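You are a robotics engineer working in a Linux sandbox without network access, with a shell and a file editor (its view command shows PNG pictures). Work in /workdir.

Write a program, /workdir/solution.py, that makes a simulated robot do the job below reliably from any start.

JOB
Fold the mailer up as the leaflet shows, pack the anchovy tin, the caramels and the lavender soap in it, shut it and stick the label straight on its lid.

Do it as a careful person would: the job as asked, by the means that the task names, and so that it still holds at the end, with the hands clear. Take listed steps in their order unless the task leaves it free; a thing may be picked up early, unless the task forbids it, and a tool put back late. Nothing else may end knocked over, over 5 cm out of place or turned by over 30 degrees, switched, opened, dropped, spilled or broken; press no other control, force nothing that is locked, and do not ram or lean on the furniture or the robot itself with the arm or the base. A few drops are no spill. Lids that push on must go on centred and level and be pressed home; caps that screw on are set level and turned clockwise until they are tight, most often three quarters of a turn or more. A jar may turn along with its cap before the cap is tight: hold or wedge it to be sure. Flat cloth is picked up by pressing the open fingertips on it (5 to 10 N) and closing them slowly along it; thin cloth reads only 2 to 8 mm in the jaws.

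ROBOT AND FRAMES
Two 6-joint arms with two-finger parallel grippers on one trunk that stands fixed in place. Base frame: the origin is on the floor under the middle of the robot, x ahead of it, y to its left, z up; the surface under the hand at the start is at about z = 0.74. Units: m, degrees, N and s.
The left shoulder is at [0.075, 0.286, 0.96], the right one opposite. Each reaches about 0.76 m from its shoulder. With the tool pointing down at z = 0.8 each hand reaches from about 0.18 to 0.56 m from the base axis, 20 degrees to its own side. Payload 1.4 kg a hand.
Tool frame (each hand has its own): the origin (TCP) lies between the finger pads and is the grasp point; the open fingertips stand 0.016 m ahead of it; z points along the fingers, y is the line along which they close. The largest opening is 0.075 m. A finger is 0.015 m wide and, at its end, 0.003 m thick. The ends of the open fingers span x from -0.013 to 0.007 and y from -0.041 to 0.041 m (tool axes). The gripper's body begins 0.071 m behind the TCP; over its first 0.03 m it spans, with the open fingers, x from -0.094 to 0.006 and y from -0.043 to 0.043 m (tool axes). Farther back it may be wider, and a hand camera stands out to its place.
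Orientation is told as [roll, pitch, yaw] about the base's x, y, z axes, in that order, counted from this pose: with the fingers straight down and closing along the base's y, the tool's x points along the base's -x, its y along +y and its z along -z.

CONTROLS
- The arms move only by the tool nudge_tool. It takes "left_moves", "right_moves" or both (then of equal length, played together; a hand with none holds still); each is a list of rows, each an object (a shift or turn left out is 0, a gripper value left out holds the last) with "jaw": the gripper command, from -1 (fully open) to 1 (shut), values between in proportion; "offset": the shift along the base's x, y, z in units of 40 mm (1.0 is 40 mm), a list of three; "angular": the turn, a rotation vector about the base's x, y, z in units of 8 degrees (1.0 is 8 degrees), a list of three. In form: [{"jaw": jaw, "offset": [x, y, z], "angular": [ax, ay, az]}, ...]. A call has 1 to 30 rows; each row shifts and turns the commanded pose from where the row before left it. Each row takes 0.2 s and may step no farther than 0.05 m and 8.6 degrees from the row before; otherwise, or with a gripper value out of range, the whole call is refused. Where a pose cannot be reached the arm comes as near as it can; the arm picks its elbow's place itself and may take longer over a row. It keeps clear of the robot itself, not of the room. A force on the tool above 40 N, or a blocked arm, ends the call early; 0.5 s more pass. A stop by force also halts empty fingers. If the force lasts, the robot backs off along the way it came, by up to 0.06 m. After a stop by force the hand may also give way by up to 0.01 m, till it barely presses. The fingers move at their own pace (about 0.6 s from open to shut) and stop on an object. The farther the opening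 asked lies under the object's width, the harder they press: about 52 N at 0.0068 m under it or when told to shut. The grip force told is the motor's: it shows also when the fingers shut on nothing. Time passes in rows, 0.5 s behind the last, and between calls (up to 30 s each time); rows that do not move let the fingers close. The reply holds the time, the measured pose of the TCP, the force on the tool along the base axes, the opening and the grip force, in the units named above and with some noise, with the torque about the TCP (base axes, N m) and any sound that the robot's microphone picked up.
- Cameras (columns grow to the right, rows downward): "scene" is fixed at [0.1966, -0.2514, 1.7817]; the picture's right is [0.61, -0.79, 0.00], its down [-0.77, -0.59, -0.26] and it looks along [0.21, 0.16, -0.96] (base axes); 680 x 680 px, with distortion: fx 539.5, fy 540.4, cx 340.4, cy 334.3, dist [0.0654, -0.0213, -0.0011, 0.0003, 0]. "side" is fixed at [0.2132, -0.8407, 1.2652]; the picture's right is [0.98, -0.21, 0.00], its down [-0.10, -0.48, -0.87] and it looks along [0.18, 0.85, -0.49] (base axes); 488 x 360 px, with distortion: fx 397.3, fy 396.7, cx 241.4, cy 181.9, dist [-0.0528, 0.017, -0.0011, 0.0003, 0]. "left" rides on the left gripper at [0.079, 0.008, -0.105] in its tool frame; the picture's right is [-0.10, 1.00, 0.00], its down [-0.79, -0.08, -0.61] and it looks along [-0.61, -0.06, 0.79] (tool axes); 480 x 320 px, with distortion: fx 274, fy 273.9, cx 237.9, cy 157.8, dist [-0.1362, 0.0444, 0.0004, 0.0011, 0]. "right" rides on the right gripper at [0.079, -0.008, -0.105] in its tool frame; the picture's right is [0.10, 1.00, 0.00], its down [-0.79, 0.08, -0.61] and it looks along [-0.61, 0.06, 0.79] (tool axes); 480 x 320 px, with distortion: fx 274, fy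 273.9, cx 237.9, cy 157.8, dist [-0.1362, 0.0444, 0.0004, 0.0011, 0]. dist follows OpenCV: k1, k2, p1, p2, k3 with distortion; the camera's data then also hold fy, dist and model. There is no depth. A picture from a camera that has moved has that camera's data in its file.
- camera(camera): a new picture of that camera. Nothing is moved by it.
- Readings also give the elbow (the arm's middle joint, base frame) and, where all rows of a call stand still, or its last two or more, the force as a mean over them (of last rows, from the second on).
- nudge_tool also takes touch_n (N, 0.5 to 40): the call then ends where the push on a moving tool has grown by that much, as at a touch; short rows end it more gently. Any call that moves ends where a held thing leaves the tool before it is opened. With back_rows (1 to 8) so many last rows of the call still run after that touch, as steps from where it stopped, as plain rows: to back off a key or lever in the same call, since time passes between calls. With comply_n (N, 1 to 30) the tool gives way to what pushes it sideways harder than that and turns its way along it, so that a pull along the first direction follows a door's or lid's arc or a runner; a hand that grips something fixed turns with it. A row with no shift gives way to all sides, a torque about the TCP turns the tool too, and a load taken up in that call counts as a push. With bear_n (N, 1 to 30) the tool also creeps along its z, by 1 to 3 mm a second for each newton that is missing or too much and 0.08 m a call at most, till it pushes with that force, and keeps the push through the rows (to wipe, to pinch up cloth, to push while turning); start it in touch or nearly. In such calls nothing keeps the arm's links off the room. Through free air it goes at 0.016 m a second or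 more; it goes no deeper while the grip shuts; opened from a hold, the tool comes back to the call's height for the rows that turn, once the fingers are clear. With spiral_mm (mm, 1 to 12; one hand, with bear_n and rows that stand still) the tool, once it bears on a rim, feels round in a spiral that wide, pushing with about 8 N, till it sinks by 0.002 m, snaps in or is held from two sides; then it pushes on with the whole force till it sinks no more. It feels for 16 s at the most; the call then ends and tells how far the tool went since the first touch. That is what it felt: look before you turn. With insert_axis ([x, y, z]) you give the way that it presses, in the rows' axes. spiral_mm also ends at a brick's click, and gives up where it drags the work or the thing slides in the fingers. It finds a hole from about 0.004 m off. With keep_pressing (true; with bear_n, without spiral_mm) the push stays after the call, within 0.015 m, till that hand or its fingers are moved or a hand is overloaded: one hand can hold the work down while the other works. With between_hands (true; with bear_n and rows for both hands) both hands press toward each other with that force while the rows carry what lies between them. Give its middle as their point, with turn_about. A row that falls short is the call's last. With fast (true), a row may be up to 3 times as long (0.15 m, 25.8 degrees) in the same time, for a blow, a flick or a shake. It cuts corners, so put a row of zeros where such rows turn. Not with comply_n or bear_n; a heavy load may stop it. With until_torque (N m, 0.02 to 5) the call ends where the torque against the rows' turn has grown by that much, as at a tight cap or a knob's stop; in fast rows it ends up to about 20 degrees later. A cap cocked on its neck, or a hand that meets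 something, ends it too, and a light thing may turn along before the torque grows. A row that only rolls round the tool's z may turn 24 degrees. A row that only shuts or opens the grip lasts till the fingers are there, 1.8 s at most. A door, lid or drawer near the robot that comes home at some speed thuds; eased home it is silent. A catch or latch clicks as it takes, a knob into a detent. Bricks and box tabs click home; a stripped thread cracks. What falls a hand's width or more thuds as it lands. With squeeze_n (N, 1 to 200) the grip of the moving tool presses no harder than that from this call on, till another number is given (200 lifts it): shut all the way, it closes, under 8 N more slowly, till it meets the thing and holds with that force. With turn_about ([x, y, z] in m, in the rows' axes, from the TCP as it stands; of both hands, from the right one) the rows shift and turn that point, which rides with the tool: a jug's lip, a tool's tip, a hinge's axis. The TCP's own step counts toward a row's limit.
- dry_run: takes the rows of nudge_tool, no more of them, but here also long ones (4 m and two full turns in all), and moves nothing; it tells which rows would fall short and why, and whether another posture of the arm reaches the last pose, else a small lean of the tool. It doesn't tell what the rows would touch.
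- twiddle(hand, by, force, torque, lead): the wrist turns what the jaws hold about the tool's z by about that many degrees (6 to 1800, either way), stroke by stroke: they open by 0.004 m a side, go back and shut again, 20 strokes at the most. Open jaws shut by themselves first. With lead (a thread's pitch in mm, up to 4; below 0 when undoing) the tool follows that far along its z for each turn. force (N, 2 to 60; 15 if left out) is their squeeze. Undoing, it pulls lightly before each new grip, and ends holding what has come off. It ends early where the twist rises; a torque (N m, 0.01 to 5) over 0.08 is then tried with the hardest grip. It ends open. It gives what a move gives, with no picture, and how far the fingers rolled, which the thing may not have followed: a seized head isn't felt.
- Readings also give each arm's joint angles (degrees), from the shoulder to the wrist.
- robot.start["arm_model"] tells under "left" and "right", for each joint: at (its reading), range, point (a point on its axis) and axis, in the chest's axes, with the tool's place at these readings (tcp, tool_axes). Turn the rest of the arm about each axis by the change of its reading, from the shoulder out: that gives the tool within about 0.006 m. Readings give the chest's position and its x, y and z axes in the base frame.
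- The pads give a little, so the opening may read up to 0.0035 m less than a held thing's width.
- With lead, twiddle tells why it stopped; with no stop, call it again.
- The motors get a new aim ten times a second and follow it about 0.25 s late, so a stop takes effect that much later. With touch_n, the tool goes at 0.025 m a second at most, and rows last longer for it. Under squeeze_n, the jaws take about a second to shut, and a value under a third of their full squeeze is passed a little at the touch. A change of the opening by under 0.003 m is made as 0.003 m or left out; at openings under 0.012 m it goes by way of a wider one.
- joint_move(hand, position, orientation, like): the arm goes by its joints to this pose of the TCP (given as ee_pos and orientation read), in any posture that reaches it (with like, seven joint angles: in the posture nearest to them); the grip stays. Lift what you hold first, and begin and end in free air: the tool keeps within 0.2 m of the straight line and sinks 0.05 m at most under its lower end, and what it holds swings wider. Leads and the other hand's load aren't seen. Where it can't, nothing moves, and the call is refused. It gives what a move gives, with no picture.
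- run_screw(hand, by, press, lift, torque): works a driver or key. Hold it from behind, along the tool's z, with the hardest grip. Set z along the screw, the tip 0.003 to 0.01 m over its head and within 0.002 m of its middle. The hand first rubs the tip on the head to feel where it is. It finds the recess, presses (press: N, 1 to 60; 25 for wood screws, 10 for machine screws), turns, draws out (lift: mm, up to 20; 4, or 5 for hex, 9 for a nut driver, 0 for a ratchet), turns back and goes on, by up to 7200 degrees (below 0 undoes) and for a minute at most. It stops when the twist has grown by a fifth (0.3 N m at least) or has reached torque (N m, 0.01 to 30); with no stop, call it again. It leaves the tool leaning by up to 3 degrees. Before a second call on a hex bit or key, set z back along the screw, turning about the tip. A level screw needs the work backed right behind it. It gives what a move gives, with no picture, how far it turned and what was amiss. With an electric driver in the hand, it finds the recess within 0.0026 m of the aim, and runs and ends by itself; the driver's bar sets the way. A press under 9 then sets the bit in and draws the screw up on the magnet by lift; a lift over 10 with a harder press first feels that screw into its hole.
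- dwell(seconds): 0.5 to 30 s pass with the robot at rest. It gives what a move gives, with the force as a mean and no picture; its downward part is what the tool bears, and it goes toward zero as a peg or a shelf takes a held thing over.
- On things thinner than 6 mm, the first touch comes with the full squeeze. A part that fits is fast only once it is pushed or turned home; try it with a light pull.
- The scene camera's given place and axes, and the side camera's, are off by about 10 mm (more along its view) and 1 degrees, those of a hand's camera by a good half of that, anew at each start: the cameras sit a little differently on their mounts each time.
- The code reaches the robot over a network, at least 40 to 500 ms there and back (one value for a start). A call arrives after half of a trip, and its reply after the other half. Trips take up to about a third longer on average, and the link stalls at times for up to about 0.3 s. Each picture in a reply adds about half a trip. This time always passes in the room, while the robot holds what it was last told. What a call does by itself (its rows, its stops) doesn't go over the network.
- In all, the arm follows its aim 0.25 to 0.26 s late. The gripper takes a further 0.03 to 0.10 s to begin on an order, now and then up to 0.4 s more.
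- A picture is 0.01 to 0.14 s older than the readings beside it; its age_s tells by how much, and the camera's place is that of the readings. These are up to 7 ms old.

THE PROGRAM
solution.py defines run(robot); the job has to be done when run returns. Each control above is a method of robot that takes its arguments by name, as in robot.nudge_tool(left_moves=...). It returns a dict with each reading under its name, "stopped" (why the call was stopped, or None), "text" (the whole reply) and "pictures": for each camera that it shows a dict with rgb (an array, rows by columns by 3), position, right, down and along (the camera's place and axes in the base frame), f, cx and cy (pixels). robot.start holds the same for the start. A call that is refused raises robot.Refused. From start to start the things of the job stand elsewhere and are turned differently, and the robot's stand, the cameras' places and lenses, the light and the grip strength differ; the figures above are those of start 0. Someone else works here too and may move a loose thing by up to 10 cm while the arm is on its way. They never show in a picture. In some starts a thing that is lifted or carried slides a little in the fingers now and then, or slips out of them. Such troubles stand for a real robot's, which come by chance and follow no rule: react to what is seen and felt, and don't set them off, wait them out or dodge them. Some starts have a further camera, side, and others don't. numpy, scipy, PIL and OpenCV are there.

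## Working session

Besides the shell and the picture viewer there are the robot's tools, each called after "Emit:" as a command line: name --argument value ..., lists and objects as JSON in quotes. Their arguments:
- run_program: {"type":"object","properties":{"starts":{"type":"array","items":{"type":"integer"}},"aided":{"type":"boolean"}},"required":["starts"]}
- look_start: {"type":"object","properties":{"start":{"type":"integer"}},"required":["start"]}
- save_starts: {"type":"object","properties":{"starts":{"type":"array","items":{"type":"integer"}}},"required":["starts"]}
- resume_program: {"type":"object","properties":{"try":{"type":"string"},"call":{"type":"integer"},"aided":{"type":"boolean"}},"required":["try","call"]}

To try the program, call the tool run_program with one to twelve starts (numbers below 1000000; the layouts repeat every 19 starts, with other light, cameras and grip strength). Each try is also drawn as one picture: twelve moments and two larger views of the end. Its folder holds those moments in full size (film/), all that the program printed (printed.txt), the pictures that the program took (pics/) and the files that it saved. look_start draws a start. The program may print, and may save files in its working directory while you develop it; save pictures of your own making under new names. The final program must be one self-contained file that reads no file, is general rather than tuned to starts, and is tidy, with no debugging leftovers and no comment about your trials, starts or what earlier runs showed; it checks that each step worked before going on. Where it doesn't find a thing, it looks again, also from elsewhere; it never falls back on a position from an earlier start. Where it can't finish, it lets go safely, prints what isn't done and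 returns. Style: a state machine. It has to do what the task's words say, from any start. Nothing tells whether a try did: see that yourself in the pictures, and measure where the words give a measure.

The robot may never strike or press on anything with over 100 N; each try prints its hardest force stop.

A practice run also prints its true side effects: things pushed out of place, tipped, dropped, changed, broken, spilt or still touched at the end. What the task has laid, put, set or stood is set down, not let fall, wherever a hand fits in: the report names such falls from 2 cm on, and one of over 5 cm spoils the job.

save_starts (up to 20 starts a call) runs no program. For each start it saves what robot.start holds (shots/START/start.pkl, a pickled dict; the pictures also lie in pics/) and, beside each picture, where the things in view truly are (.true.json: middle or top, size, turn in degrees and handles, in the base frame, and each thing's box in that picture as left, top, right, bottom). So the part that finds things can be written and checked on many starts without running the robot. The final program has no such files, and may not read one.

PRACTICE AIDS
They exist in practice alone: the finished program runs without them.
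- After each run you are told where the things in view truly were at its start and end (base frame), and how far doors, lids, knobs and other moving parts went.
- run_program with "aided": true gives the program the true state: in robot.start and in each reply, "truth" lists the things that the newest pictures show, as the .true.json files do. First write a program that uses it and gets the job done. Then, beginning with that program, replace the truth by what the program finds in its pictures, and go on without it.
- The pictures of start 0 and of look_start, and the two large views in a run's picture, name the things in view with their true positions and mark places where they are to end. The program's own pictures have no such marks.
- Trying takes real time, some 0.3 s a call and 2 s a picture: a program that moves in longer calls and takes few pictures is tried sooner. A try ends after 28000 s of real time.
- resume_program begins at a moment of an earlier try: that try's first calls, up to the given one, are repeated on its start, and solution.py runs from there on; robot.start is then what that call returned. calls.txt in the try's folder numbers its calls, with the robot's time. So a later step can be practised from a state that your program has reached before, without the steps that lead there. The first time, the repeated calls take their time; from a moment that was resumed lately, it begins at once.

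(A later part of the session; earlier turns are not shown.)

```bash
cd /workdir; cat src/e_fold.py
```

```text
# ---------------------------------------------------------------- folding

def pad(R, facing, opening=0.075):
    """The inner corner of that fingertip whose pad faces the given way."""
    return SPINE - np.array([0, opening / 2, 0]) * np.sign(R[:, 1] @ facing)


def behind_edge(T, edge, R, tip, depth):
    """The tool pose in which a finger lies against an edge of the panel T and reaches behind it."""
    along = R[:, 2] - max(0.0, R[:, 2] @ T[:3, 2]) * T[:3, 2]
    return tip_at(place(T, edge) + depth * unit(along), R, tip)


FLANK = np.array([-0.016, 0, 0.004])  # a point on the fingers' slanting edge


class Folder(Worker):
    """The moves that fold the mailer up. The hand that is named works; the other holds."""

    def __init__(self, hands):
        super().__init__(hands)
        self.locked, self.folds = set(), {}

    def hold(self, hand, x, y, R, force=20.0, height=0.1):
        """Press the mailer down with the shut fingers."""
        self.approach(hand, tip_at([x, y, 0.015], R), height, SHUT)
        self.go(hand, tip_at([x, y, CARD], R), step=0.005, push=-3 * UP)
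        self.press(hand, -force * UP)

    def let_go(self, hand, height=0.1):
        """Ease the push, and draw the fingers back along their length."""
        self.press(hand, -2 * UP)
        here = self.hands[hand].pose
        back = -here[:3, 2] / max(0.5, -here[2, 2])
        self.hands.go(hand, shifted(here, 0.012 * UP), step=0.006)
        self.hands.go(hand, shifted(here, 0.012 * UP + (height - 0.012) * back))

    def reach_edge(self, hand, edge, inward, R, force):
        """Set an open finger on the table beside a flat panel and push its pad against the cut edge.

        Gives the height at which the fingertip reads there.
        """
        arm = self.hands[hand]
        arm.contact = tip = pad(R, inward)
        self.go(hand, tip_at(edge - 0.011 * inward + 0.008 * UP, R, tip), step=0.008, rest=1, free=True)
        self.go(hand, tip_at(edge - 0.009 * inward, R, tip), step=0.003, push=-2.5 * UP, rest=1)
        ground = np.clip(place(arm.pose, tip)[2] - TABLE, -0.003, 0.004)
        self.trace("down", hand, tip)
        self.go(hand, tip_at(edge - 0.008 * inward + ground * UP, R, tip), push=-1.0 * UP)
        self.go(hand, tip_at(edge + ground * UP, R, tip), step=0.002, push=3 * inward - 1.0 * UP)
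        self.press(hand, force * inward - 1.5 * UP)
        self.trace("edge", hand, tip)
        self.press(hand, force * inward + 0.5 * UP)
        return ground

    def swing(self, hand, crease, goal, station, force=0.0, most=10.0, step=6.0, gain=150.0, rows=3):
        """Turn a crease to an angle; station(angle) gives the pose, the way the panel moves and a further push.

        The push that the crease needs is found on the way, from how far the fingertip trails.
        """
        arm, start = self.hands[hand], self.angles[crease]
        marks = np.linspace(start, goal, int(abs(goal - start) / step) + 2)
        for last, mark in zip(marks, marks[1:]):
            poses, normals, pushes = zip(*[station(a) for a in np.linspace(last, mark, rows + 1)[1:]])
            self.angles[crease] = mark
            for _ in range(3):
                self.follow({hand: poses}, pushes={hand: [p + force * n for p, n in zip(pushes, normals)]})
                lag = (place(arm.goal, arm.contact) - place(arm.pose, arm.contact)) @ self.box[:3, :3] @ normals[-1]
                self.trace(f"swing {mark:.0f} force {force:.1f}", hand, arm.contact)
                spent, force = force >= most, np.clip(force + gain * lag, 0.0, most)
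                if lag < 0.006 or spent or not gain:
                    break
                poses, normals, pushes = poses[-1:] * 2, normals[-1:] * 2, pushes[-1:] * 2
        return force

    def set_crease(self, hand, crease, station, force, seconds=8.0):
        """Hold a fold till it has set, and ease it back to where it will rest."""
        fold = self.folds[crease] = self.angles[crease]
        self.hands.call("dwell", seconds=seconds)
        self.trace("held", hand, self.hands[hand].contact)
        rest = 0.62 * (fold - 5)
        angles = np.linspace(fold, rest - 4, int((fold - rest) / 6) + 2)[1:]
        poses, normals, _ = zip(*[station(a) for a in angles])
        self.angles[crease] = rest
        self.follow({hand: poses}, pushes={hand: [n * force * max(0.0, (a - rest) / (fold - rest) - 0.3) for a, n in zip(angles, normals)]})

    def leave(self, hand, away, distance=0.04):
        """Move off a panel, and back along the fingers."""
        arm = self.hands[hand]
        off = shifted(arm.goal, self.box[:3, :3] @ away)
        self.hands.go(hand, off, shifted(off, -distance * off[:3, 2]), step=0.015)
        arm.contact = TIP

    # ------------------------------------------------------------ front and back

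    def crease_walls(self, hand):
        """Crease the back wall by lifting all that lies before it, and the front wall on the way down."""
        s, helper = SIDE[hand], OTHER[hand]
        edge, ground = np.array([-0.1208, s * 0.036, 0.0]), 0.0

        def lifted(a):
            return inverse(folded({"back": a})["back"])

        def prying(a):
            T, R = lifted(a), sided(hand, -97, 5, -15)
            return tip_at(place(T, edge) + ground * UP, R, pad(R, AHEAD)), T[:3, 2], 8 * T[:3, 0]

        def resting(a):
            T, R = lifted(a), sided(hand, -92, 24, -24)
            return behind_edge(T, edge, R, pad(R, AHEAD), 0.018), T[:3, 2], T[:3, 0] * np.interp(a, [20, 50], [2.5, 0])

        def on_floor(a):
            return tip_at(place(lifted(a), [0.015, -s * 0.02, CARD + 0.001]), sided(helper, np.interp(a, [10, 35], [-20, -65]), 0, -32))

        self.approach(hand, shifted(prying(0)[0], [-0.012, 0, 0.03]), 0.06, OPEN)
        self.hold(helper, 0.092, -s * 0.02, sided(helper, -72, -5, -40), 20, 0.08)
        self.sight.root = "back"
        for lift in (34, 40, 44):
            if self.angles["back"] < 3:
                ground = self.reach_edge(hand, edge, AHEAD, prying(0)[0][:3, :3], 8)
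                self.swing(hand, "back", 4, prying, 0.5, gain=0, step=4, rows=4)
                self.swing(hand, "back", lift, prying, 1.5, most=3, step=6, gain=50, rows=4)
                self.hands.call("dwell", seconds=3)
                self.swing(hand, "back", 10, prying, 0.0, gain=0, step=12, rows=5)
                self.leave(hand, -0.012 * AHEAD, 0.0)
                self.check({("back",): (0, 24)})
        self.expect(self.angles["back"] > 5, "the front edge of the blank didn't come up")
        first = self.angles["back"] = np.clip(self.angles["back"] - 1, 7, 20)
        self.go(hand, shifted(resting(first)[0], [-0.02, 0, 0]), step=0.01, rest=1, free=True)
        self.hands[hand].contact = pad(resting(first)[0][:3, :3], AHEAD)
        self.go(hand, resting(first)[0], step=0.004, push=resting(first)[2])
        self.press(helper, -14 * UP)
        force = self.swing(hand, "back", 72, resting, 1.0, most=3, step=8, gain=50, rows=4)
        self.set_crease(hand, "back", resting, force, 6)

        rest = self.angles["back"]
        self.let_go(helper, 0.06)
        self.go(helper, shifted(on_floor(rest), 0.02 * UP), on_floor(rest), step=0.015, rest=1)
        down = np.linspace(rest, 7, 12)
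        self.follow({helper: [on_floor(a) for a in down], hand: [resting(a - 1)[0] for a in down]})
        self.trace("tipped", hand, self.hands[hand].contact)
        self.sight.root, self.angles["front"] = "floor", 20.0
        station = self.front_station(hand, 0.036, 3.0, 0.075)
        pose, normal, push = station(20)
        self.follow({helper: line(on_floor(7), on_floor(0), 0.0012), hand: [pose] * 5}, pushes={helper: -22 * UP, hand: push + 2 * normal})
        self.trace("pressed", hand, self.hands[hand].contact)
        self.swing(hand, "front", 40, station, 2.5, most=8, step=5, gain=150)
        self.press(helper, -15 * UP)
        force = self.swing(hand, "front", 70, station, 2.5, most=5, step=8, gain=100)
        self.set_crease(hand, "front", station, force, 5)
        self.leave(hand, -0.008 * AHEAD, 0.03)
        self.let_go(helper, 0.08)

    @staticmethod
    def front_station(hand, y, along, opening):
        def station(a):
            T = folded({"front": a})["front"]
            R = sided(hand, -92, np.interp(a, [60, 110, 150], [24, 5, 0]), -24)
            return (behind_edge(T, [-0.1208, SIDE[hand] * y, 0], R, pad(R, AHEAD, opening), 0.015), T[:3, 2],
                    T[:3, 0] * np.interp(a, [25, 55], [along, 0]))
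        return station

    def overfold_front(self, hand, fold):
        """Push the front wall far over, so that it springs back to upright."""
        helper, station = OTHER[hand], self.front_station(hand, 0.06, 1.5, 0.04)
        self.hold(helper, 0.015, SIDE[helper] * 0.075, sided(helper, -50, 0, -35), 18)
        self.approach(hand, shifted(station(self.angles["front"])[0], [-0.012, 0, 0]), 0.09, jaws_at(0.04))
        self.hands[hand].contact = pad(station(0)[0][:3, :3], AHEAD, 0.04)
        force = self.swing(hand, "front", fold, station, 1.0, most=5, step=10, gain=100)
        self.set_crease(hand, "front", station, force)
        self.leave(hand, -0.012 * AHEAD)
        self.let_go(helper, 0.08)

    def overfold_back(self, hand, fold):
        """Push the back wall over by a wing of the lid."""
        s, helper = SIDE[hand], OTHER[hand]

        def station(a):
            T = folded({**self.angles, "back": a})["lid"]
            R = sided(hand, 30, np.interp(a, [45, 80], [16, 3]), np.interp(a, [60, 110], [-58, -45]))
            return behind_edge(T, [0.185, s * 0.14, 0], R, SPINE, np.interp(a, [35, 60], [0.016, 0.025])), T[:3, 2], np.zeros(3)

        if self.angles["back"] < 52:
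            self.hold(helper, -0.025, -s * 0.045, sided(helper, -90, 16, -28), 15)
        else:
            self.hold(helper, -0.016, -s * 0.15, sided(helper, 30, 2, -39), 20)
        self.approach(hand, shifted(station(self.angles["back"] - 6)[0], s * 0.045 * LEFT), 0.05, SHUT)
        self.go(hand, station(self.angles["back"] - 6)[0], step=0.015, rest=1, free=True)
        self.trace("behind", hand, SPINE)
        self.hands[hand].contact = SPINE
        force = self.swing(hand, "back", fold, station, 0.5, most=3, step=8, gain=60)
        self.set_crease(hand, "back", station, force)
        self.go(hand, tip_at(place(station(self.angles["back"] - 6)[0], TIP) + s * 0.05 * LEFT, sided(hand, 30, 16, -50)))
        self.hands[hand].contact = TIP
        self.let_go(helper, 0.08)

    # ------------------------------------------------------------ ears

    def fold_ear(self, hand, end, fold):
        """Push an ear round low down, where the push hardly moves its wall."""
        s, ear, helper = SIDE[hand], f"{hand} {end} ear", OTHER[hand]
        x, spot, lean, swings = {
            "front": (-0.075, (0.018, -0.035), (120, 2, 26), [(58, 20, -13), (60, 16, -18), (50, 16, -17)]),
            "back": (0.075, (-0.036, -0.036), (80, -5, 34), [(40, -12, -30), (52, 12, -31), (62, 20, -29)]),
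        }[end]

        def station(a):
            T = folded({**self.angles, ear: a})[ear]
            R = sided(hand, *[np.interp(a, [0, 70, 145], k) for k in zip(*swings)])
            return tip_at(place(T, [x, s * 0.138, -0.005]), R), T[:3, 2], np.zeros(3)

        self.hold(helper, spot[0], s * spot[1], sided(hand, *lean), 22)
        self.approach(hand, shifted(station(self.angles[ear] - 18)[0], [0, 0.04 * s, 0.02]), 0.05, SHUT)
        self.go(hand, station(self.angles[ear] - 18)[0], step=0.012, rest=1, free=True)
        force = self.swing(hand, ear, fold, station, 0.7, most=3, step=10, gain=80)
        self.set_crease(hand, ear, station, min(force, 1.2))
        self.leave(hand, -0.012 * station(self.angles[ear])[1], 0.08)
        self.let_go(helper)

    # ------------------------------------------------------------ sides

    def bend_side(self, hand, outer, roll):
        """Take a side strip to be bent so; gives the pose of its inner wall."""
        self.angles.update({hand + " outer": outer, hand + " top": roll / 2, hand + " inner": roll / 2})
        return folded(self.angles)[hand + " inner"]

    def strip_end(self, hand):
        """How high the end of a side strip stands."""
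        return place(folded(self.angles)[hand + " inner"], [0, SIDE[hand] * 0.227, 0])[2]

    def pry_side(self, hand):
        """Lift the end of a flat strip by its cut edge, far enough for it to stay a little raised."""
        s, ground = SIDE[hand], 0.0
        edge, inward, R = np.array([-0.014, s * 0.227, 0.0]), -s * LEFT, sided(hand, 4, 21, -5)

        def prying(a):
            end = place(self.bend_side(hand, 1, 2 * a), edge)
            chord = unit(np.array([edge[0], s * 0.0983, 0]) - end)
            return tip_at(end + ground * UP, R, pad(R, inward)), s * np.cross(chord, AHEAD), chord * np.interp(a, [15, 25], [9, 7])

        self.approach(hand, shifted(prying(0)[0], -0.012 * inward + 0.03 * UP), 0.06, OPEN)
        ground = self.reach_edge(hand, edge, inward, R, 9)
        self.angles[hand + " inner"] = 0.0
        self.swing(hand, hand + " inner", 3, prying, 0.5, gain=0, step=3.5, rows=4)
        self.swing(hand, hand + " inner", 22, prying, 1.5, most=3, step=4, gain=50, rows=4)
        self.hands.call("dwell", seconds=3)
        self.swing(hand, hand + " inner", 10, prying, 0.0, gain=0, step=7.5, rows=5)
        self.leave(hand, -0.015 * inward, 0.0)
        self.check({(hand + " top", hand + " inner"): (0, 22)})

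    def raise_side(self, hand):
        """Get a finger under the raised end of a strip, pinch it, and crease its outer wall."""
        s, arm, helper = SIDE[hand], self.hands[hand], OTHER[hand]
        edge, inward, opening = np.array([-0.005, s * 0.227, 0.0]), -s * LEFT, 0.05

        def under(k):
            T = self.bend_side(hand, outer + k * (18 - outer), roll + k * (24 - roll))
            R = sided(hand, 0, 15, np.interp(k, [0, 1], [-32, -42]))
            depth = min(0.03, (place(T, edge)[2] - 0.003) / -R[2, 2])
            return behind_edge(T, edge, R, pad(R, inward, opening), depth), T[:3, 2], -s * T[:3, 1]

        def pinched(*bends):
            T = self.bend_side(hand, *bends)
            return tip_at(place(T, [-0.002, s * 0.197, CARD / 2]), T[:3, :3] @ rx(-s * 90) @ aim(0, 20, 0))

        self.hold(helper, 0.0, -s * 0.035, sided(helper, -100, 9, -25), 22)
        for _ in range(3):
            if self.strip_end(hand) < 0.011:
                self.pry_side(hand)
        self.expect(self.strip_end(hand) >= 0.011, f"the end of the {hand} strip didn't come up")
        outer, roll = self.angles[hand + " outer"], self.angles[hand + " top"] + self.angles[hand + " inner"]
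        first = under(0)[0]
        if length(place(self.box @ first, TIP) - arm.tip) > 0.07:
            self.approach(hand, shifted(first, -0.025 * inward + 0.02 * UP), 0.06, jaws_at(opening))
        self.go(hand, shifted(first, -0.025 * inward + 0.002 * UP), step=0.01, jaw=jaws_at(opening), rest=1, free=True)
        arm.contact = pad(first[:3, :3], inward, opening)
        self.go(hand, first, step=0.005, push=1.5 * inward)
        self.trace("under", hand, arm.contact)
        for k in (0.33, 0.66, 1.0):
            pose, normal, push = under(k)
            self.go(hand, pose, step=0.006, push=push + 1.2 * normal)
        arm.contact = TIP
        self.go(hand, pinched(25, 27), step=0.004, jaw=SHUT, squeeze_n=20, rest=4)
        self.trace(f"pinched {arm.opening}", hand)
        for stops in (np.linspace((25, 27), (55, 16), 8), np.linspace((55, 16), (86, 8), 8)):
            self.follow({hand: [pinched(*a) for a in stops[1:]]}, pushes={hand: 1.5 * inward})
        self.hands.call("dwell", seconds=6)
        self.trace("held", hand)
        self.follow({hand: [pinched(*a) for a in np.linspace((86, 8), (50, 16), 8)[1:]]})
        self.hands.grip(hand, jaws_at(0.03), squeeze_n=200)
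        self.leave(hand, np.zeros(3), 0.05)
        self.let_go(helper)

    def draw_ears(self, hand):
        """Lay the open fingers across two ears and close them: that pulls the front and the back upright."""
        s, R = SIDE[hand], rz(-SIDE[hand] * 10) @ sided(hand, 90, 0, -46)
        heights, openings = np.linspace(0.064, 0.053, 11), np.linspace(0.072, 0.032, 11)
        over = [tip_at([0, s * 0.099, z], R, FLANK) for z in heights]
        self.approach(hand, shifted(over[0], 0.012 * UP), 0.10, jaws_at(openings[0]))
        self.hands[hand].contact = FLANK
        self.go(hand, over[0], step=0.004, push=-2 * UP)
        self.press(hand, -7 * UP)
        self.follow({hand: over[1:]}, {hand: jaws_at(openings[1:])}, {hand: -12 * UP}, rest=2)
        self.trace("drawn", hand, FLANK)

    @staticmethod
    def on_side(hand, x=0.0, twist=14.0):
        """The pose in which the shut fingers lie on top of a finished side."""
        return tip_at([x, SIDE[hand] * 0.092, 0.067], rz(-SIDE[hand] * twist) @ sided(hand, 90, 0, -43), FLANK)

    def press_side(self, hand, force=25.0, x=0.0):
        self.approach(hand, shifted(self.on_side(hand, x), 0.013 * UP), 0.10, SHUT)
        self.hands[hand].contact = FLANK
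        self.go(hand, self.on_side(hand, x), step=0.004, push=-2 * UP)
        self.press(hand, -force * UP, 10)
        self.trace("home", hand, FLANK)

    def lift_off(self, hand):
        """Take the fingers off the top of a side."""
        self.press(hand, -2 * UP, 4)
        self.hands.go(hand, shifted(self.hands[hand].goal, 0.03 * UP), step=0.008)
        self.hands[hand].contact = TIP

    def roll_side(self, hand):
        """One open finger turns the inner wall over while the other backs the outer wall."""
        s, helper = SIDE[hand], OTHER[hand]
        # For each stop: the place of each fingertip outward and up (mm), and the push outward and up (N).
        stops = [[172, 64, 211, 25, 0, 0], [150, 76, 189, 37, -0.7, 0.3], [122, 85, 161, 46, -1.2, 0.1],
                 [92, 85, 131, 46, -2.2, -1.2], [84, 81, 121, 44, -2.4, -2.6], [77, 75, 113, 42, -1.5, -3.6],
                 [70, 59, 102, 36, 0, -3.6], [65, 43, 101, 33, 0, -3], [66, 31, 101, 27, 0, -3], [73, 24, 101, 23, 0, -2]]

        def station(stop):
            lead, trail = np.array([[-8, s * stop[0], stop[1]], [-8, s * stop[2], stop[3]]]) / 1000
            R = rx(-s * np.degrees(np.arctan2(stop[1] - stop[3], stop[2] - stop[0]))) @ aim(0, 24, 0)
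            return tip_at((lead + trail) / 2, R), jaws_at(min(0.075, length(lead - trail))), [0, s * stop[4], stop[5]]

        if helper in self.locked:
            self.press_side(helper)
        else:
            self.draw_ears(helper)
        first = station(stops[0])[0]
        self.approach(hand, shifted(first, [0, s * 0.035, 0.02]), 0.05, OPEN)
        self.go(hand, first, rest=1, free=True)
        self.hands.heard = ""
        for last, stop in zip(stops, stops[1:]):
            poses, jaws, pushes = zip(*[station(k) for k in np.linspace(last, stop, 5)[1:]])
            self.follow({hand: poses}, {hand: jaws}, {hand: pushes}, squeeze_n=25)
            self.trace(f"rolled {stop[:4]} {self.hands[hand].opening}", hand)
        self.bend_side(hand, 90, 176)
        self.lock_side(hand)
        self.lift_off(helper)

    def lock_side(self, hand):
        """Pinch the double wall lightly and let the pads slide down it: that draws the tabs into their slots."""
        arm = self.hands[hand]

        def astride(z):
            return tip_at([-0.008, SIDE[hand] * 0.095, z], aim(0, 24, 0))

        self.go(hand, astride(0.031), step=0.0012, jaw=SHUT, rest=2, squeeze_n=200)
        self.trace(f"pinched {arm.opening}", hand)
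        for squeeze in (10, 13, 8):
            self.hands.grip(hand, jaws_at(0.018), squeeze_n=200)
            if "click" in self.hands.heard:
                break
            self.go(hand, astride(0.031), step=0.004, rest=1)
            self.hands.grip(hand, SHUT, squeeze_n=squeeze)
            self.trace(f"pinched {arm.opening}", hand)
            for push, z in zip((8, 13, 17, 20, 23, 26, 29), np.linspace(0.031, 0.013, 7)):
                self.go(hand, astride(z), step=0.002, push=-push * UP, rest=1)
                self.trace(f"slid {push} {arm.opening}", hand)
                if "click" in self.hands.heard or arm.tip[2] < TABLE + 0.012:
                    break
            self.go(hand, astride(arm.tip[2] - TABLE), rest=2)
        self.hands.grip(hand, jaws_at(0.035), squeeze_n=200)
        self.go(hand, shifted(astride(0.085), [-0.012, -SIDE[hand] * 0.003, 0]))
        if "click" in self.hands.heard:
            self.press_side(hand)
            self.lift_off(hand)
            self.locked.add(hand)
```

```bash
cd /workdir; cat src/f_pack.py src/g_lid.py
```

```text
# ---------------------------------------------------------------- the goods

GRASP = tip_at([-0.003, 0, 0.006], aim(0, 28, 0))  # the tool in the frame of a thing that it holds


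def rim(name):
    """Points round a good, in its own frame."""
    corners = rectangle(*GOODS[name]["size"][:2])
    return np.c_[np.vstack([corners, (corners + np.roll(corners, 1, 0)) / 2]), [0.009] * 8]


class Packer(Folder):
    """The moves that carry the goods."""

    def find_good(self, name, stirred=0.002):
        self.take_views()
        if not self.locate(name, stirred):
            self.sight.heights.pop(name, None)
            self.seek([name])

    def near_good(self, name, tool):
        """Travel to a pose in a good's frame, and make sure there that it has stayed."""
        hand, aimed = GOODS[name]["hand"], self.sight.pose(name) @ tool
        self.travel(hand, aimed, 0.09, OPEN)
        self.take_views([hand, "scene"])
        if not self.locate(name, 0.002) or length((self.sight.pose(name) @ tool - aimed)[:3, 3]) > 0.015:
            raise Moved(f"the {name} has moved")

    def grasps(self, name, poses):
        """For poses of a good, the better of the two ways to take it, in its own frame, and the room that this leaves."""
        router, ways = self.router(GOODS[name]["hand"], OPEN, but=[name]), np.array([GRASP, frame(R=rz(180)) @ GRASP])
        rooms = np.array([np.minimum(router.room(poses @ way), router.room(poses @ shifted(way, 0.07 * UP))) for way in ways])
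        return ways[rooms.argmax(0)], rooms.max(0)

    def places(self, name, turned=False):
        """Places on the table where a good could lie and be taken, and how much room it would have on a straight way there."""
        here, s = self.sight.pose(name), SIDE[GOODS[name]["hand"]]
        spots = plane(0.2, 0.6, 0.0, 0.64, TABLE, 0.025).reshape(-1, 3) * [1, s, 1]
        spots = spots[np.all([spots @ normal > offset + 0.06 for normal, offset in self.edges + [(AHEAD, 0.1)]], 0)]
        outward = np.degrees(np.arctan2(spots[:, 1] - s * 0.3, spots[:, 0] - 0.06))
        poses = np.array([frame(spot, rz(yaw) if turned else here[:3, :3]) for spot, yaw in zip(spots, outward)])
        slabs = self.solids(name) + [Slab(self.box @ T, PANELS[panel][3], CARD) for panel, T in self.panels().items()]
        points = np.linspace(place(here, rim(name)), place(poses, rim(name)), 12)
        rooms = np.min([np.minimum(slab.distance(points), slab.distance(points - 0.008 * UP)).min(-1) for slab in slabs], 0)
        fit = (rooms[-1] > 0.03) & (self.grasps(name, poses)[1] > 0.018)
        return poses[fit], rooms[1:, fit].min(0) - min(rooms[0, 0] - 0.002, 0.008)

    def drag(self, name, to):
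        """Slide a good along the table, with the fingertips pressed on its top."""
        hand, top = GOODS[name]["hand"], GOODS[name]["size"][2] * UP
        here, router = self.sight.pose(name), self.router(hand, SHUT, but=[name])
        outward = np.degrees(np.arctan2(here[1, 3] - SIDE[hand] * 0.3, here[0, 3] - 0.06))
        axes = [rz(outward + yaw) @ aim(roll, lean, 0) for roll in (0, 70, -70) for yaw in (0, -25, 25, -70, 70) for lean in (25, 35, 12, 48, 0, -15)]
        points = np.vstack([np.linspace(here[:3, 3], to, 6), here[:3, 3] + 0.05 * UP]) + top
        R = max(axes, key=lambda R: min(0.02, router.room([tip_at(p, R) for p in points]).min()))
        self.near_good(name, inverse(here) @ tip_at(here[:3, 3] + top + 0.025 * UP, R))
        start = self.sight.pose(name)[:3, 3]
        self.hands.go(hand, tip_at(start + top + 0.01 * UP, R), step=0.006, jaw=SHUT, rest=3, squeeze_n=200)
        self.hands.go(hand, tip_at(start + top, R), step=0.004, push=-4 * UP, rest=1)
        self.take_along([hand], np.array([frame(shift) for shift in np.linspace(0, to - start, int(length(to - start) / 0.01) + 3)]))
        self.trace("dragged", hand)
        self.sight.suppose(name, frame(to, here[:3, :3]), 0.004, 10)
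        self.let_go(hand, 0.05)
        self.hands.grip(hand, OPEN)
        self.find_good(name)

    def fetch(self, name):
        """Draw a good to where it can be taken, if it can't be where it lies."""
        for _ in range(3):
            here = self.sight.pose(name)
            if self.grasps(name, here[None])[1][0] > 0.008:
                return
            poses, room = self.places(name)
            self.expect(len(poses), f"there is no place to take the {name} from")
            self.drag(name, poses[(length(poses[:, :3, 3] - here[:3, 3]) - 30 * np.minimum(room, 0)).argmin(), :3, 3])

    def holding(self, name):
        return abs(self.hands[GOODS[name]["hand"]].opening - GOODS[name]["size"][1]) < 0.008

    def pick(self, name):
        hand = GOODS[name]["hand"]
        self.fetch(name)
        grasp = self.grasps(name, self.sight.pose(name)[None])[0][0]
        self.near_good(name, shifted(grasp, 0.035 * UP))
        tool = self.sight.pose(name) @ grasp
        self.hands.go(hand, shifted(tool, 0.022 * UP), tool, step=0.008, rest=1, free=True)
        self.hands.settle(hand)
        self.hands.grip(hand, SHUT, squeeze_n=14)
        self.trace(f"gripped {self.hands[hand].opening}", hand)
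        self.expect(self.holding(name), f"the {name} isn't in the jaws")
        del self.sight.heights[name]
        self.loads[hand], self.hands.carrying = place(inverse(GRASP), rim(name) * [0.85, 0.75, 1]), True

    def put(self, name, pose, height, lean=0.0):
        """Carry a good at a height and set it down; with a lean, its one long edge comes first."""
        hand, width = GOODS[name]["hand"], GOODS[name]["size"][1]
        tool = pose @ frame(UP * width / 2 * np.sin(np.radians(abs(lean))), rx(lean)) @ GRASP
        self.travel(hand, shifted(tool, 0.008 * UP), height)
        self.expect(self.holding(name), f"the {name} has slipped out")
        self.hands.settle(hand)
        self.hands.go(hand, tool, step=0.003, push=-1.5 * UP, rest=1)
        self.trace(f"set {self.hands[hand].opening}", hand)
        self.release(hand, width + 0.005)
        self.hands.go(hand, shifted(tool, pose[:3, :3] @ rx(lean) @ (0.025 * UP)), step=0.007)
        self.sight.suppose(name, pose, 0.004, 4)
        self.rise(hand, 0.09)

    def release(self, hand, opening):
        self.hands.carrying = False
        self.loads.pop(hand, None)
        self.hands.grip(hand, jaws_at(min(opening, 0.075)), squeeze_n=200)

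    def clear_away(self, name, busy):
        """Move a good away from some points: slide it if there is a free way, else carry it."""
        self.find_good(name)
        for turned in (False, True):
            poses, room = self.places(name, turned)
            apart = length(poses[:, None, :2, 3] - busy[:, :2]).min(1, initial=1.0)
            worth = np.minimum(apart, 0.2) - 0.15 * length(poses[:, :3, 3] - self.sight.pose(name)[:3, 3])
            free = (room > 0) & (apart > 0.11)
            if not turned and free.any():
                return self.drag(name, poses[np.where(free, worth, -1).argmax(), :3, 3])
        self.expect(len(poses), f"there is no place to put the {name} aside")
        self.pick(name)
        self.put(name, poses[worth.argmax()], 0.035)

    @staticmethod
    def bed(name):
        return frame([0.004, GOODS[name]["bed"], CARD])

    def packed(self, name):
        return name in self.sight.heights and (abs(place(inverse(self.box), self.sight.pose(name)[:3, 3])[:2]) < [0.045, 0.08]).all()

    def pack(self, name):
        self.find_good(name)
        self.pick(name)
        self.put(name, self.box @ self.bed(name), 0.095, GOODS[name]["lean"])


# ---------------------------------------------------------------- the lid and the label

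LID_TOP = 0.0657
LABEL_PLACE = frame([0.0, -0.02, LID_TOP])  # as the leaflet shows it from above


def across(tilt, lean=30.0):
    """Axes of the right tool with its jaws across the lid's edge."""
    return aim(0, tilt, 0) @ DOWN @ aim(90, 0, lean)


class Closer(Packer):
    """The moves that shut the mailer and label it."""

    def fold_wing(self, hand, fold):
        s, wing, helper = SIDE[hand], hand + " wing", OTHER[hand]
        swings = [(48, -6, -32), (46, -2, -31), (40, 39, -30)]

        def station(a):
            lid = self.angles["lid"] + np.interp(a, [0, 18, 45, 90, 155], [0, 11, 8, 2, -5])
            T = folded({**self.angles, wing: a, "lid": lid})[wing]
            R = sided(hand, *[np.interp(a, [0, 75, 155], k) for k in zip(*swings)])
            return tip_at(place(T, [0.176, s * 0.129, -0.005]), R), T[:3, 2], np.zeros(3)

        self.press_side(helper, 18, -0.015)
        self.approach(hand, shifted(station(self.angles[wing] - 18)[0], [0, 0.04 * s, 0.01]), 0.12, SHUT)
        self.go(hand, station(self.angles[wing] - 18)[0], step=0.012, rest=1, free=True)
        self.hands.settle(hand)
        force = self.swing(hand, wing, fold, station, 2.0, most=4.5, step=10, gain=100)
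        self.set_crease(hand, wing, station, min(force, 1.5))
        self.leave(hand, -0.012 * station(self.angles[wing])[1], 0.06)
        self.lift_off(helper)

    def crease_tuck(self, fold):
        """Pinch the tuck flap and turn it forward about its crease, while the lid is bent back."""
        def pinched(lid, tuck, depth=0.25):
            T = folded({**self.angles, "lid": lid, "tuck": tuck})["tuck"]
            return tip_at(place(T, [depth, 0.0, CARD / 2]), across(self.angles["back"] - 90 + lid + tuck, 34))

        def bend(*stops):
            for last, stop in zip(stops, stops[1:]):
                marks = np.linspace(last, stop, 7)[1:]
                self.angles.update(lid=stop[0], tuck=stop[1])
                self.follow({"right": [pinched(*m[:2]) for m in marks]}, pushes={"right": [m[2] * AHEAD for m in marks]})
                self.trace(f"bent {stop}", "right")

        self.press_side("left", 20, -0.015)
        self.approach("right", shifted(pinched(self.angles["lid"], self.angles["tuck"], 0.257), -0.1 * LEFT), 0.15, jaws_at(0.04))
        lid, tuck = self.angles["lid"], self.angles["tuck"]
        self.go("right", pinched(lid, tuck), step=0.012, rest=1, free=True)
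        self.hands.settle("right")
        self.hands.grip("right", SHUT, squeeze_n=30)
        self.trace(f"pinched {self.hands['right'].opening}", "right")
        bend((lid, tuck, 0), *[stop for stop in ((-3, 28, 2.2), (-10, 66, 3.0)) if stop[1] > tuck + 10], (-22, fold, 3.4))
        self.hands.call("dwell", seconds=8)
        self.folds["tuck"] = fold
        bend((-22, fold, 3.4), (-8, 78, 1.2), (2, 58, -0.5))
        self.hands.grip("right", jaws_at(0.03), squeeze_n=200)
        self.go("right", pinched(0, 58, 0.305), step=0.015)
        self.lift_off("left")

    def shut_lid(self, tuck):
        """Lead the open right fingertips, one on the tuck flap and one behind the lid.

        The flap is bent no farther than it takes to get it in: its spring holds the lid shut.
        """
        # For each stop: the angles of the lid and the flap; how far (mm) from their crease the one tip lies on the
        # flap, and the other down the lid and off it; and the push (N) down the lid and into it.
        stops = [[0, 44, 38, -26, 16, 0, 0], [2, 63, 36, -14, 16, 1.2, 0], [6, 80, 35, -2, 14, 2.8, -0.3], [9, 96, 34, 12, 7, 3.7, -0.5],
                 [12, tuck - 8, 34, 22, 0, 4, -0.3], [30, tuck - 6, 34, 24, 0, 3.6, 2.0], [45, tuck - 5, 34, 26, 0, 2.8, 2.2],
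                 [56, tuck, 34, 27, 0, 2.5, 2.2], [69, tuck, 33, 27, 0, 2, 2.4], [73, 75, 27, 26, 0, 0.5, 3],
                 [81, 25, 22, 25, 0, 0, 3.5], [91, -8, 22, 24, 0, 0, 7]]

        def station(stop):
            panels = folded({**self.angles, "lid": stop[0], "tuck": stop[1]})
            lead = place(panels["tuck"], [0.2368 + stop[2] / 1000, 0.015, 0])
            trail = place(panels["lid"], [0.2368 - stop[3] / 1000, 0.015, -stop[4] / 1000])
            R = across(np.degrees(np.arctan2(trail[2] - lead[2], trail[0] - lead[0])))
            return tip_at((lead + trail) / 2, R), jaws_at(length(lead - trail)), panels["lid"][:3, :3] @ [-stop[5], 0, stop[6]]

        first, jaw, _ = station(stops[0])
        self.approach("right", first, 0.205, jaw)
        self.hands.settle("right")
        for last, stop in zip(stops, stops[1:]):
            poses, jaws, pushes = zip(*[station(k) for k in np.linspace(last, stop, 5)[1:]])
            self.angles.update(lid=stop[0], tuck=max(stop[1], 90))
            self.follow({"right": poses}, {"right": jaws}, {"right": pushes}, squeeze_n=20)
            self.trace(f"forked {stop[:5]} {self.hands['right'].opening}", "right")
        self.hands.call("dwell", seconds=15)
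        self.let_go("right", 0.05)

    def peel_label(self, lean):
        """Pinch the free end of the label and draw it off the feeder."""
        def at(x, z, tilt):
            return self.sight.pose("feeder") @ tip_at([x, 0, z], across(tilt, lean))

        router = self.router("right", jaws_at(0.03), but=["feeder"])
        tilt = max((50, 56, 62, 68, 45), key=lambda t: min(0.015, router.room([at(-0.075, 0.078, t), at(-0.03, 0.165, t)]).min()))
        aimed = at(-0.075, 0.078, tilt)
        self.travel("right", aimed, 0.11, jaws_at(0.03))
        self.take_views(["right", "scene"])
        if not self.locate("feeder", 0.001) or length((at(-0.075, 0.078, tilt) - aimed)[:3, 3]) > 0.012:
            raise Moved("the label feeder has moved")
        self.hands.go("right", at(-0.06, 0.076, tilt), at(-0.032, 0.073, tilt), step=0.006, rest=1, free=True)
        self.hands.settle("right")
        self.hands.grip("right", SHUT, squeeze_n=20)
        self.trace(f"pinched {self.hands['right'].opening}", "right")
        self.hands.go("right", at(-0.034, 0.095, tilt), at(-0.03, 0.125, tilt), at(-0.03, 0.165, tilt + 5), step=0.005, rest=1)
        self.loads["right"] = place(inverse(tip_at([0, 0, 0], across(90, lean))), [[x, y, 0] for x in (0.03, 0.07) for y in (-0.04, 0.04)])

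    def lay_label(self, lean):
        """Set the far edge of the label on the lid, and lower the rest about it."""
        def arc(a):
            return LABEL_PLACE @ tip_at([0.048 - 0.073 * np.cos(np.radians(a)), 0, 0.073 * np.sin(np.radians(a))], across(55, lean))

        self.approach("right", shifted(arc(42), 0.025 * UP), 0.16)
        self.go("right", shifted(arc(42), 0.008 * UP), step=0.008, rest=1, free=True)
        self.hands.settle("right")
        self.follow({"right": [arc(a) for a in np.linspace(42, 22, 8)]}, rest=1)
        self.follow({"right": [arc(a) for a in np.linspace(22, 3, 8)]}, pushes={"right": -1.5 * UP}, rest=1)
        self.loads.pop("right", None)
        self.go("right", shifted(arc(3), [0.004, 0, 0.006]), step=0.002, jaw=jaws_at(0.014), squeeze_n=200, rest=2)
        self.go("right", shifted(arc(3), [-0.012, 0, 0.008]), step=0.002, rest=2)
        self.go("right", shifted(arc(3), [-0.035, 0, 0.012]), step=0.003, rest=2)

    def dab_label(self, where=LABEL_PLACE):
        """Press the label on all over with the open fingertips, from its far edge to its near one."""
        def at(x, z):
            return where @ tip_at([x, 0, z], aim(0, 12, 0), SPINE)

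        self.approach("right", at(0.036, 0.03), 0.11, jaws_at(0.022))
        for opening in (0.022, 0.066):
            self.go("right", at(0.036, 0.012), jaw=jaws_at(opening), rest=2)
            for x in np.linspace(0.039, -0.041, 8):
                self.follow({"right": [at(x, z) for z in (0.008, 0.003, 0, 0, 0, 0, 0.002, 0.008)]},
                            pushes={"right": [-force * UP for force in (0, 0, 3, 8, 8, 8, 0, 0)]})
        self.rise("right", 0.12)
```

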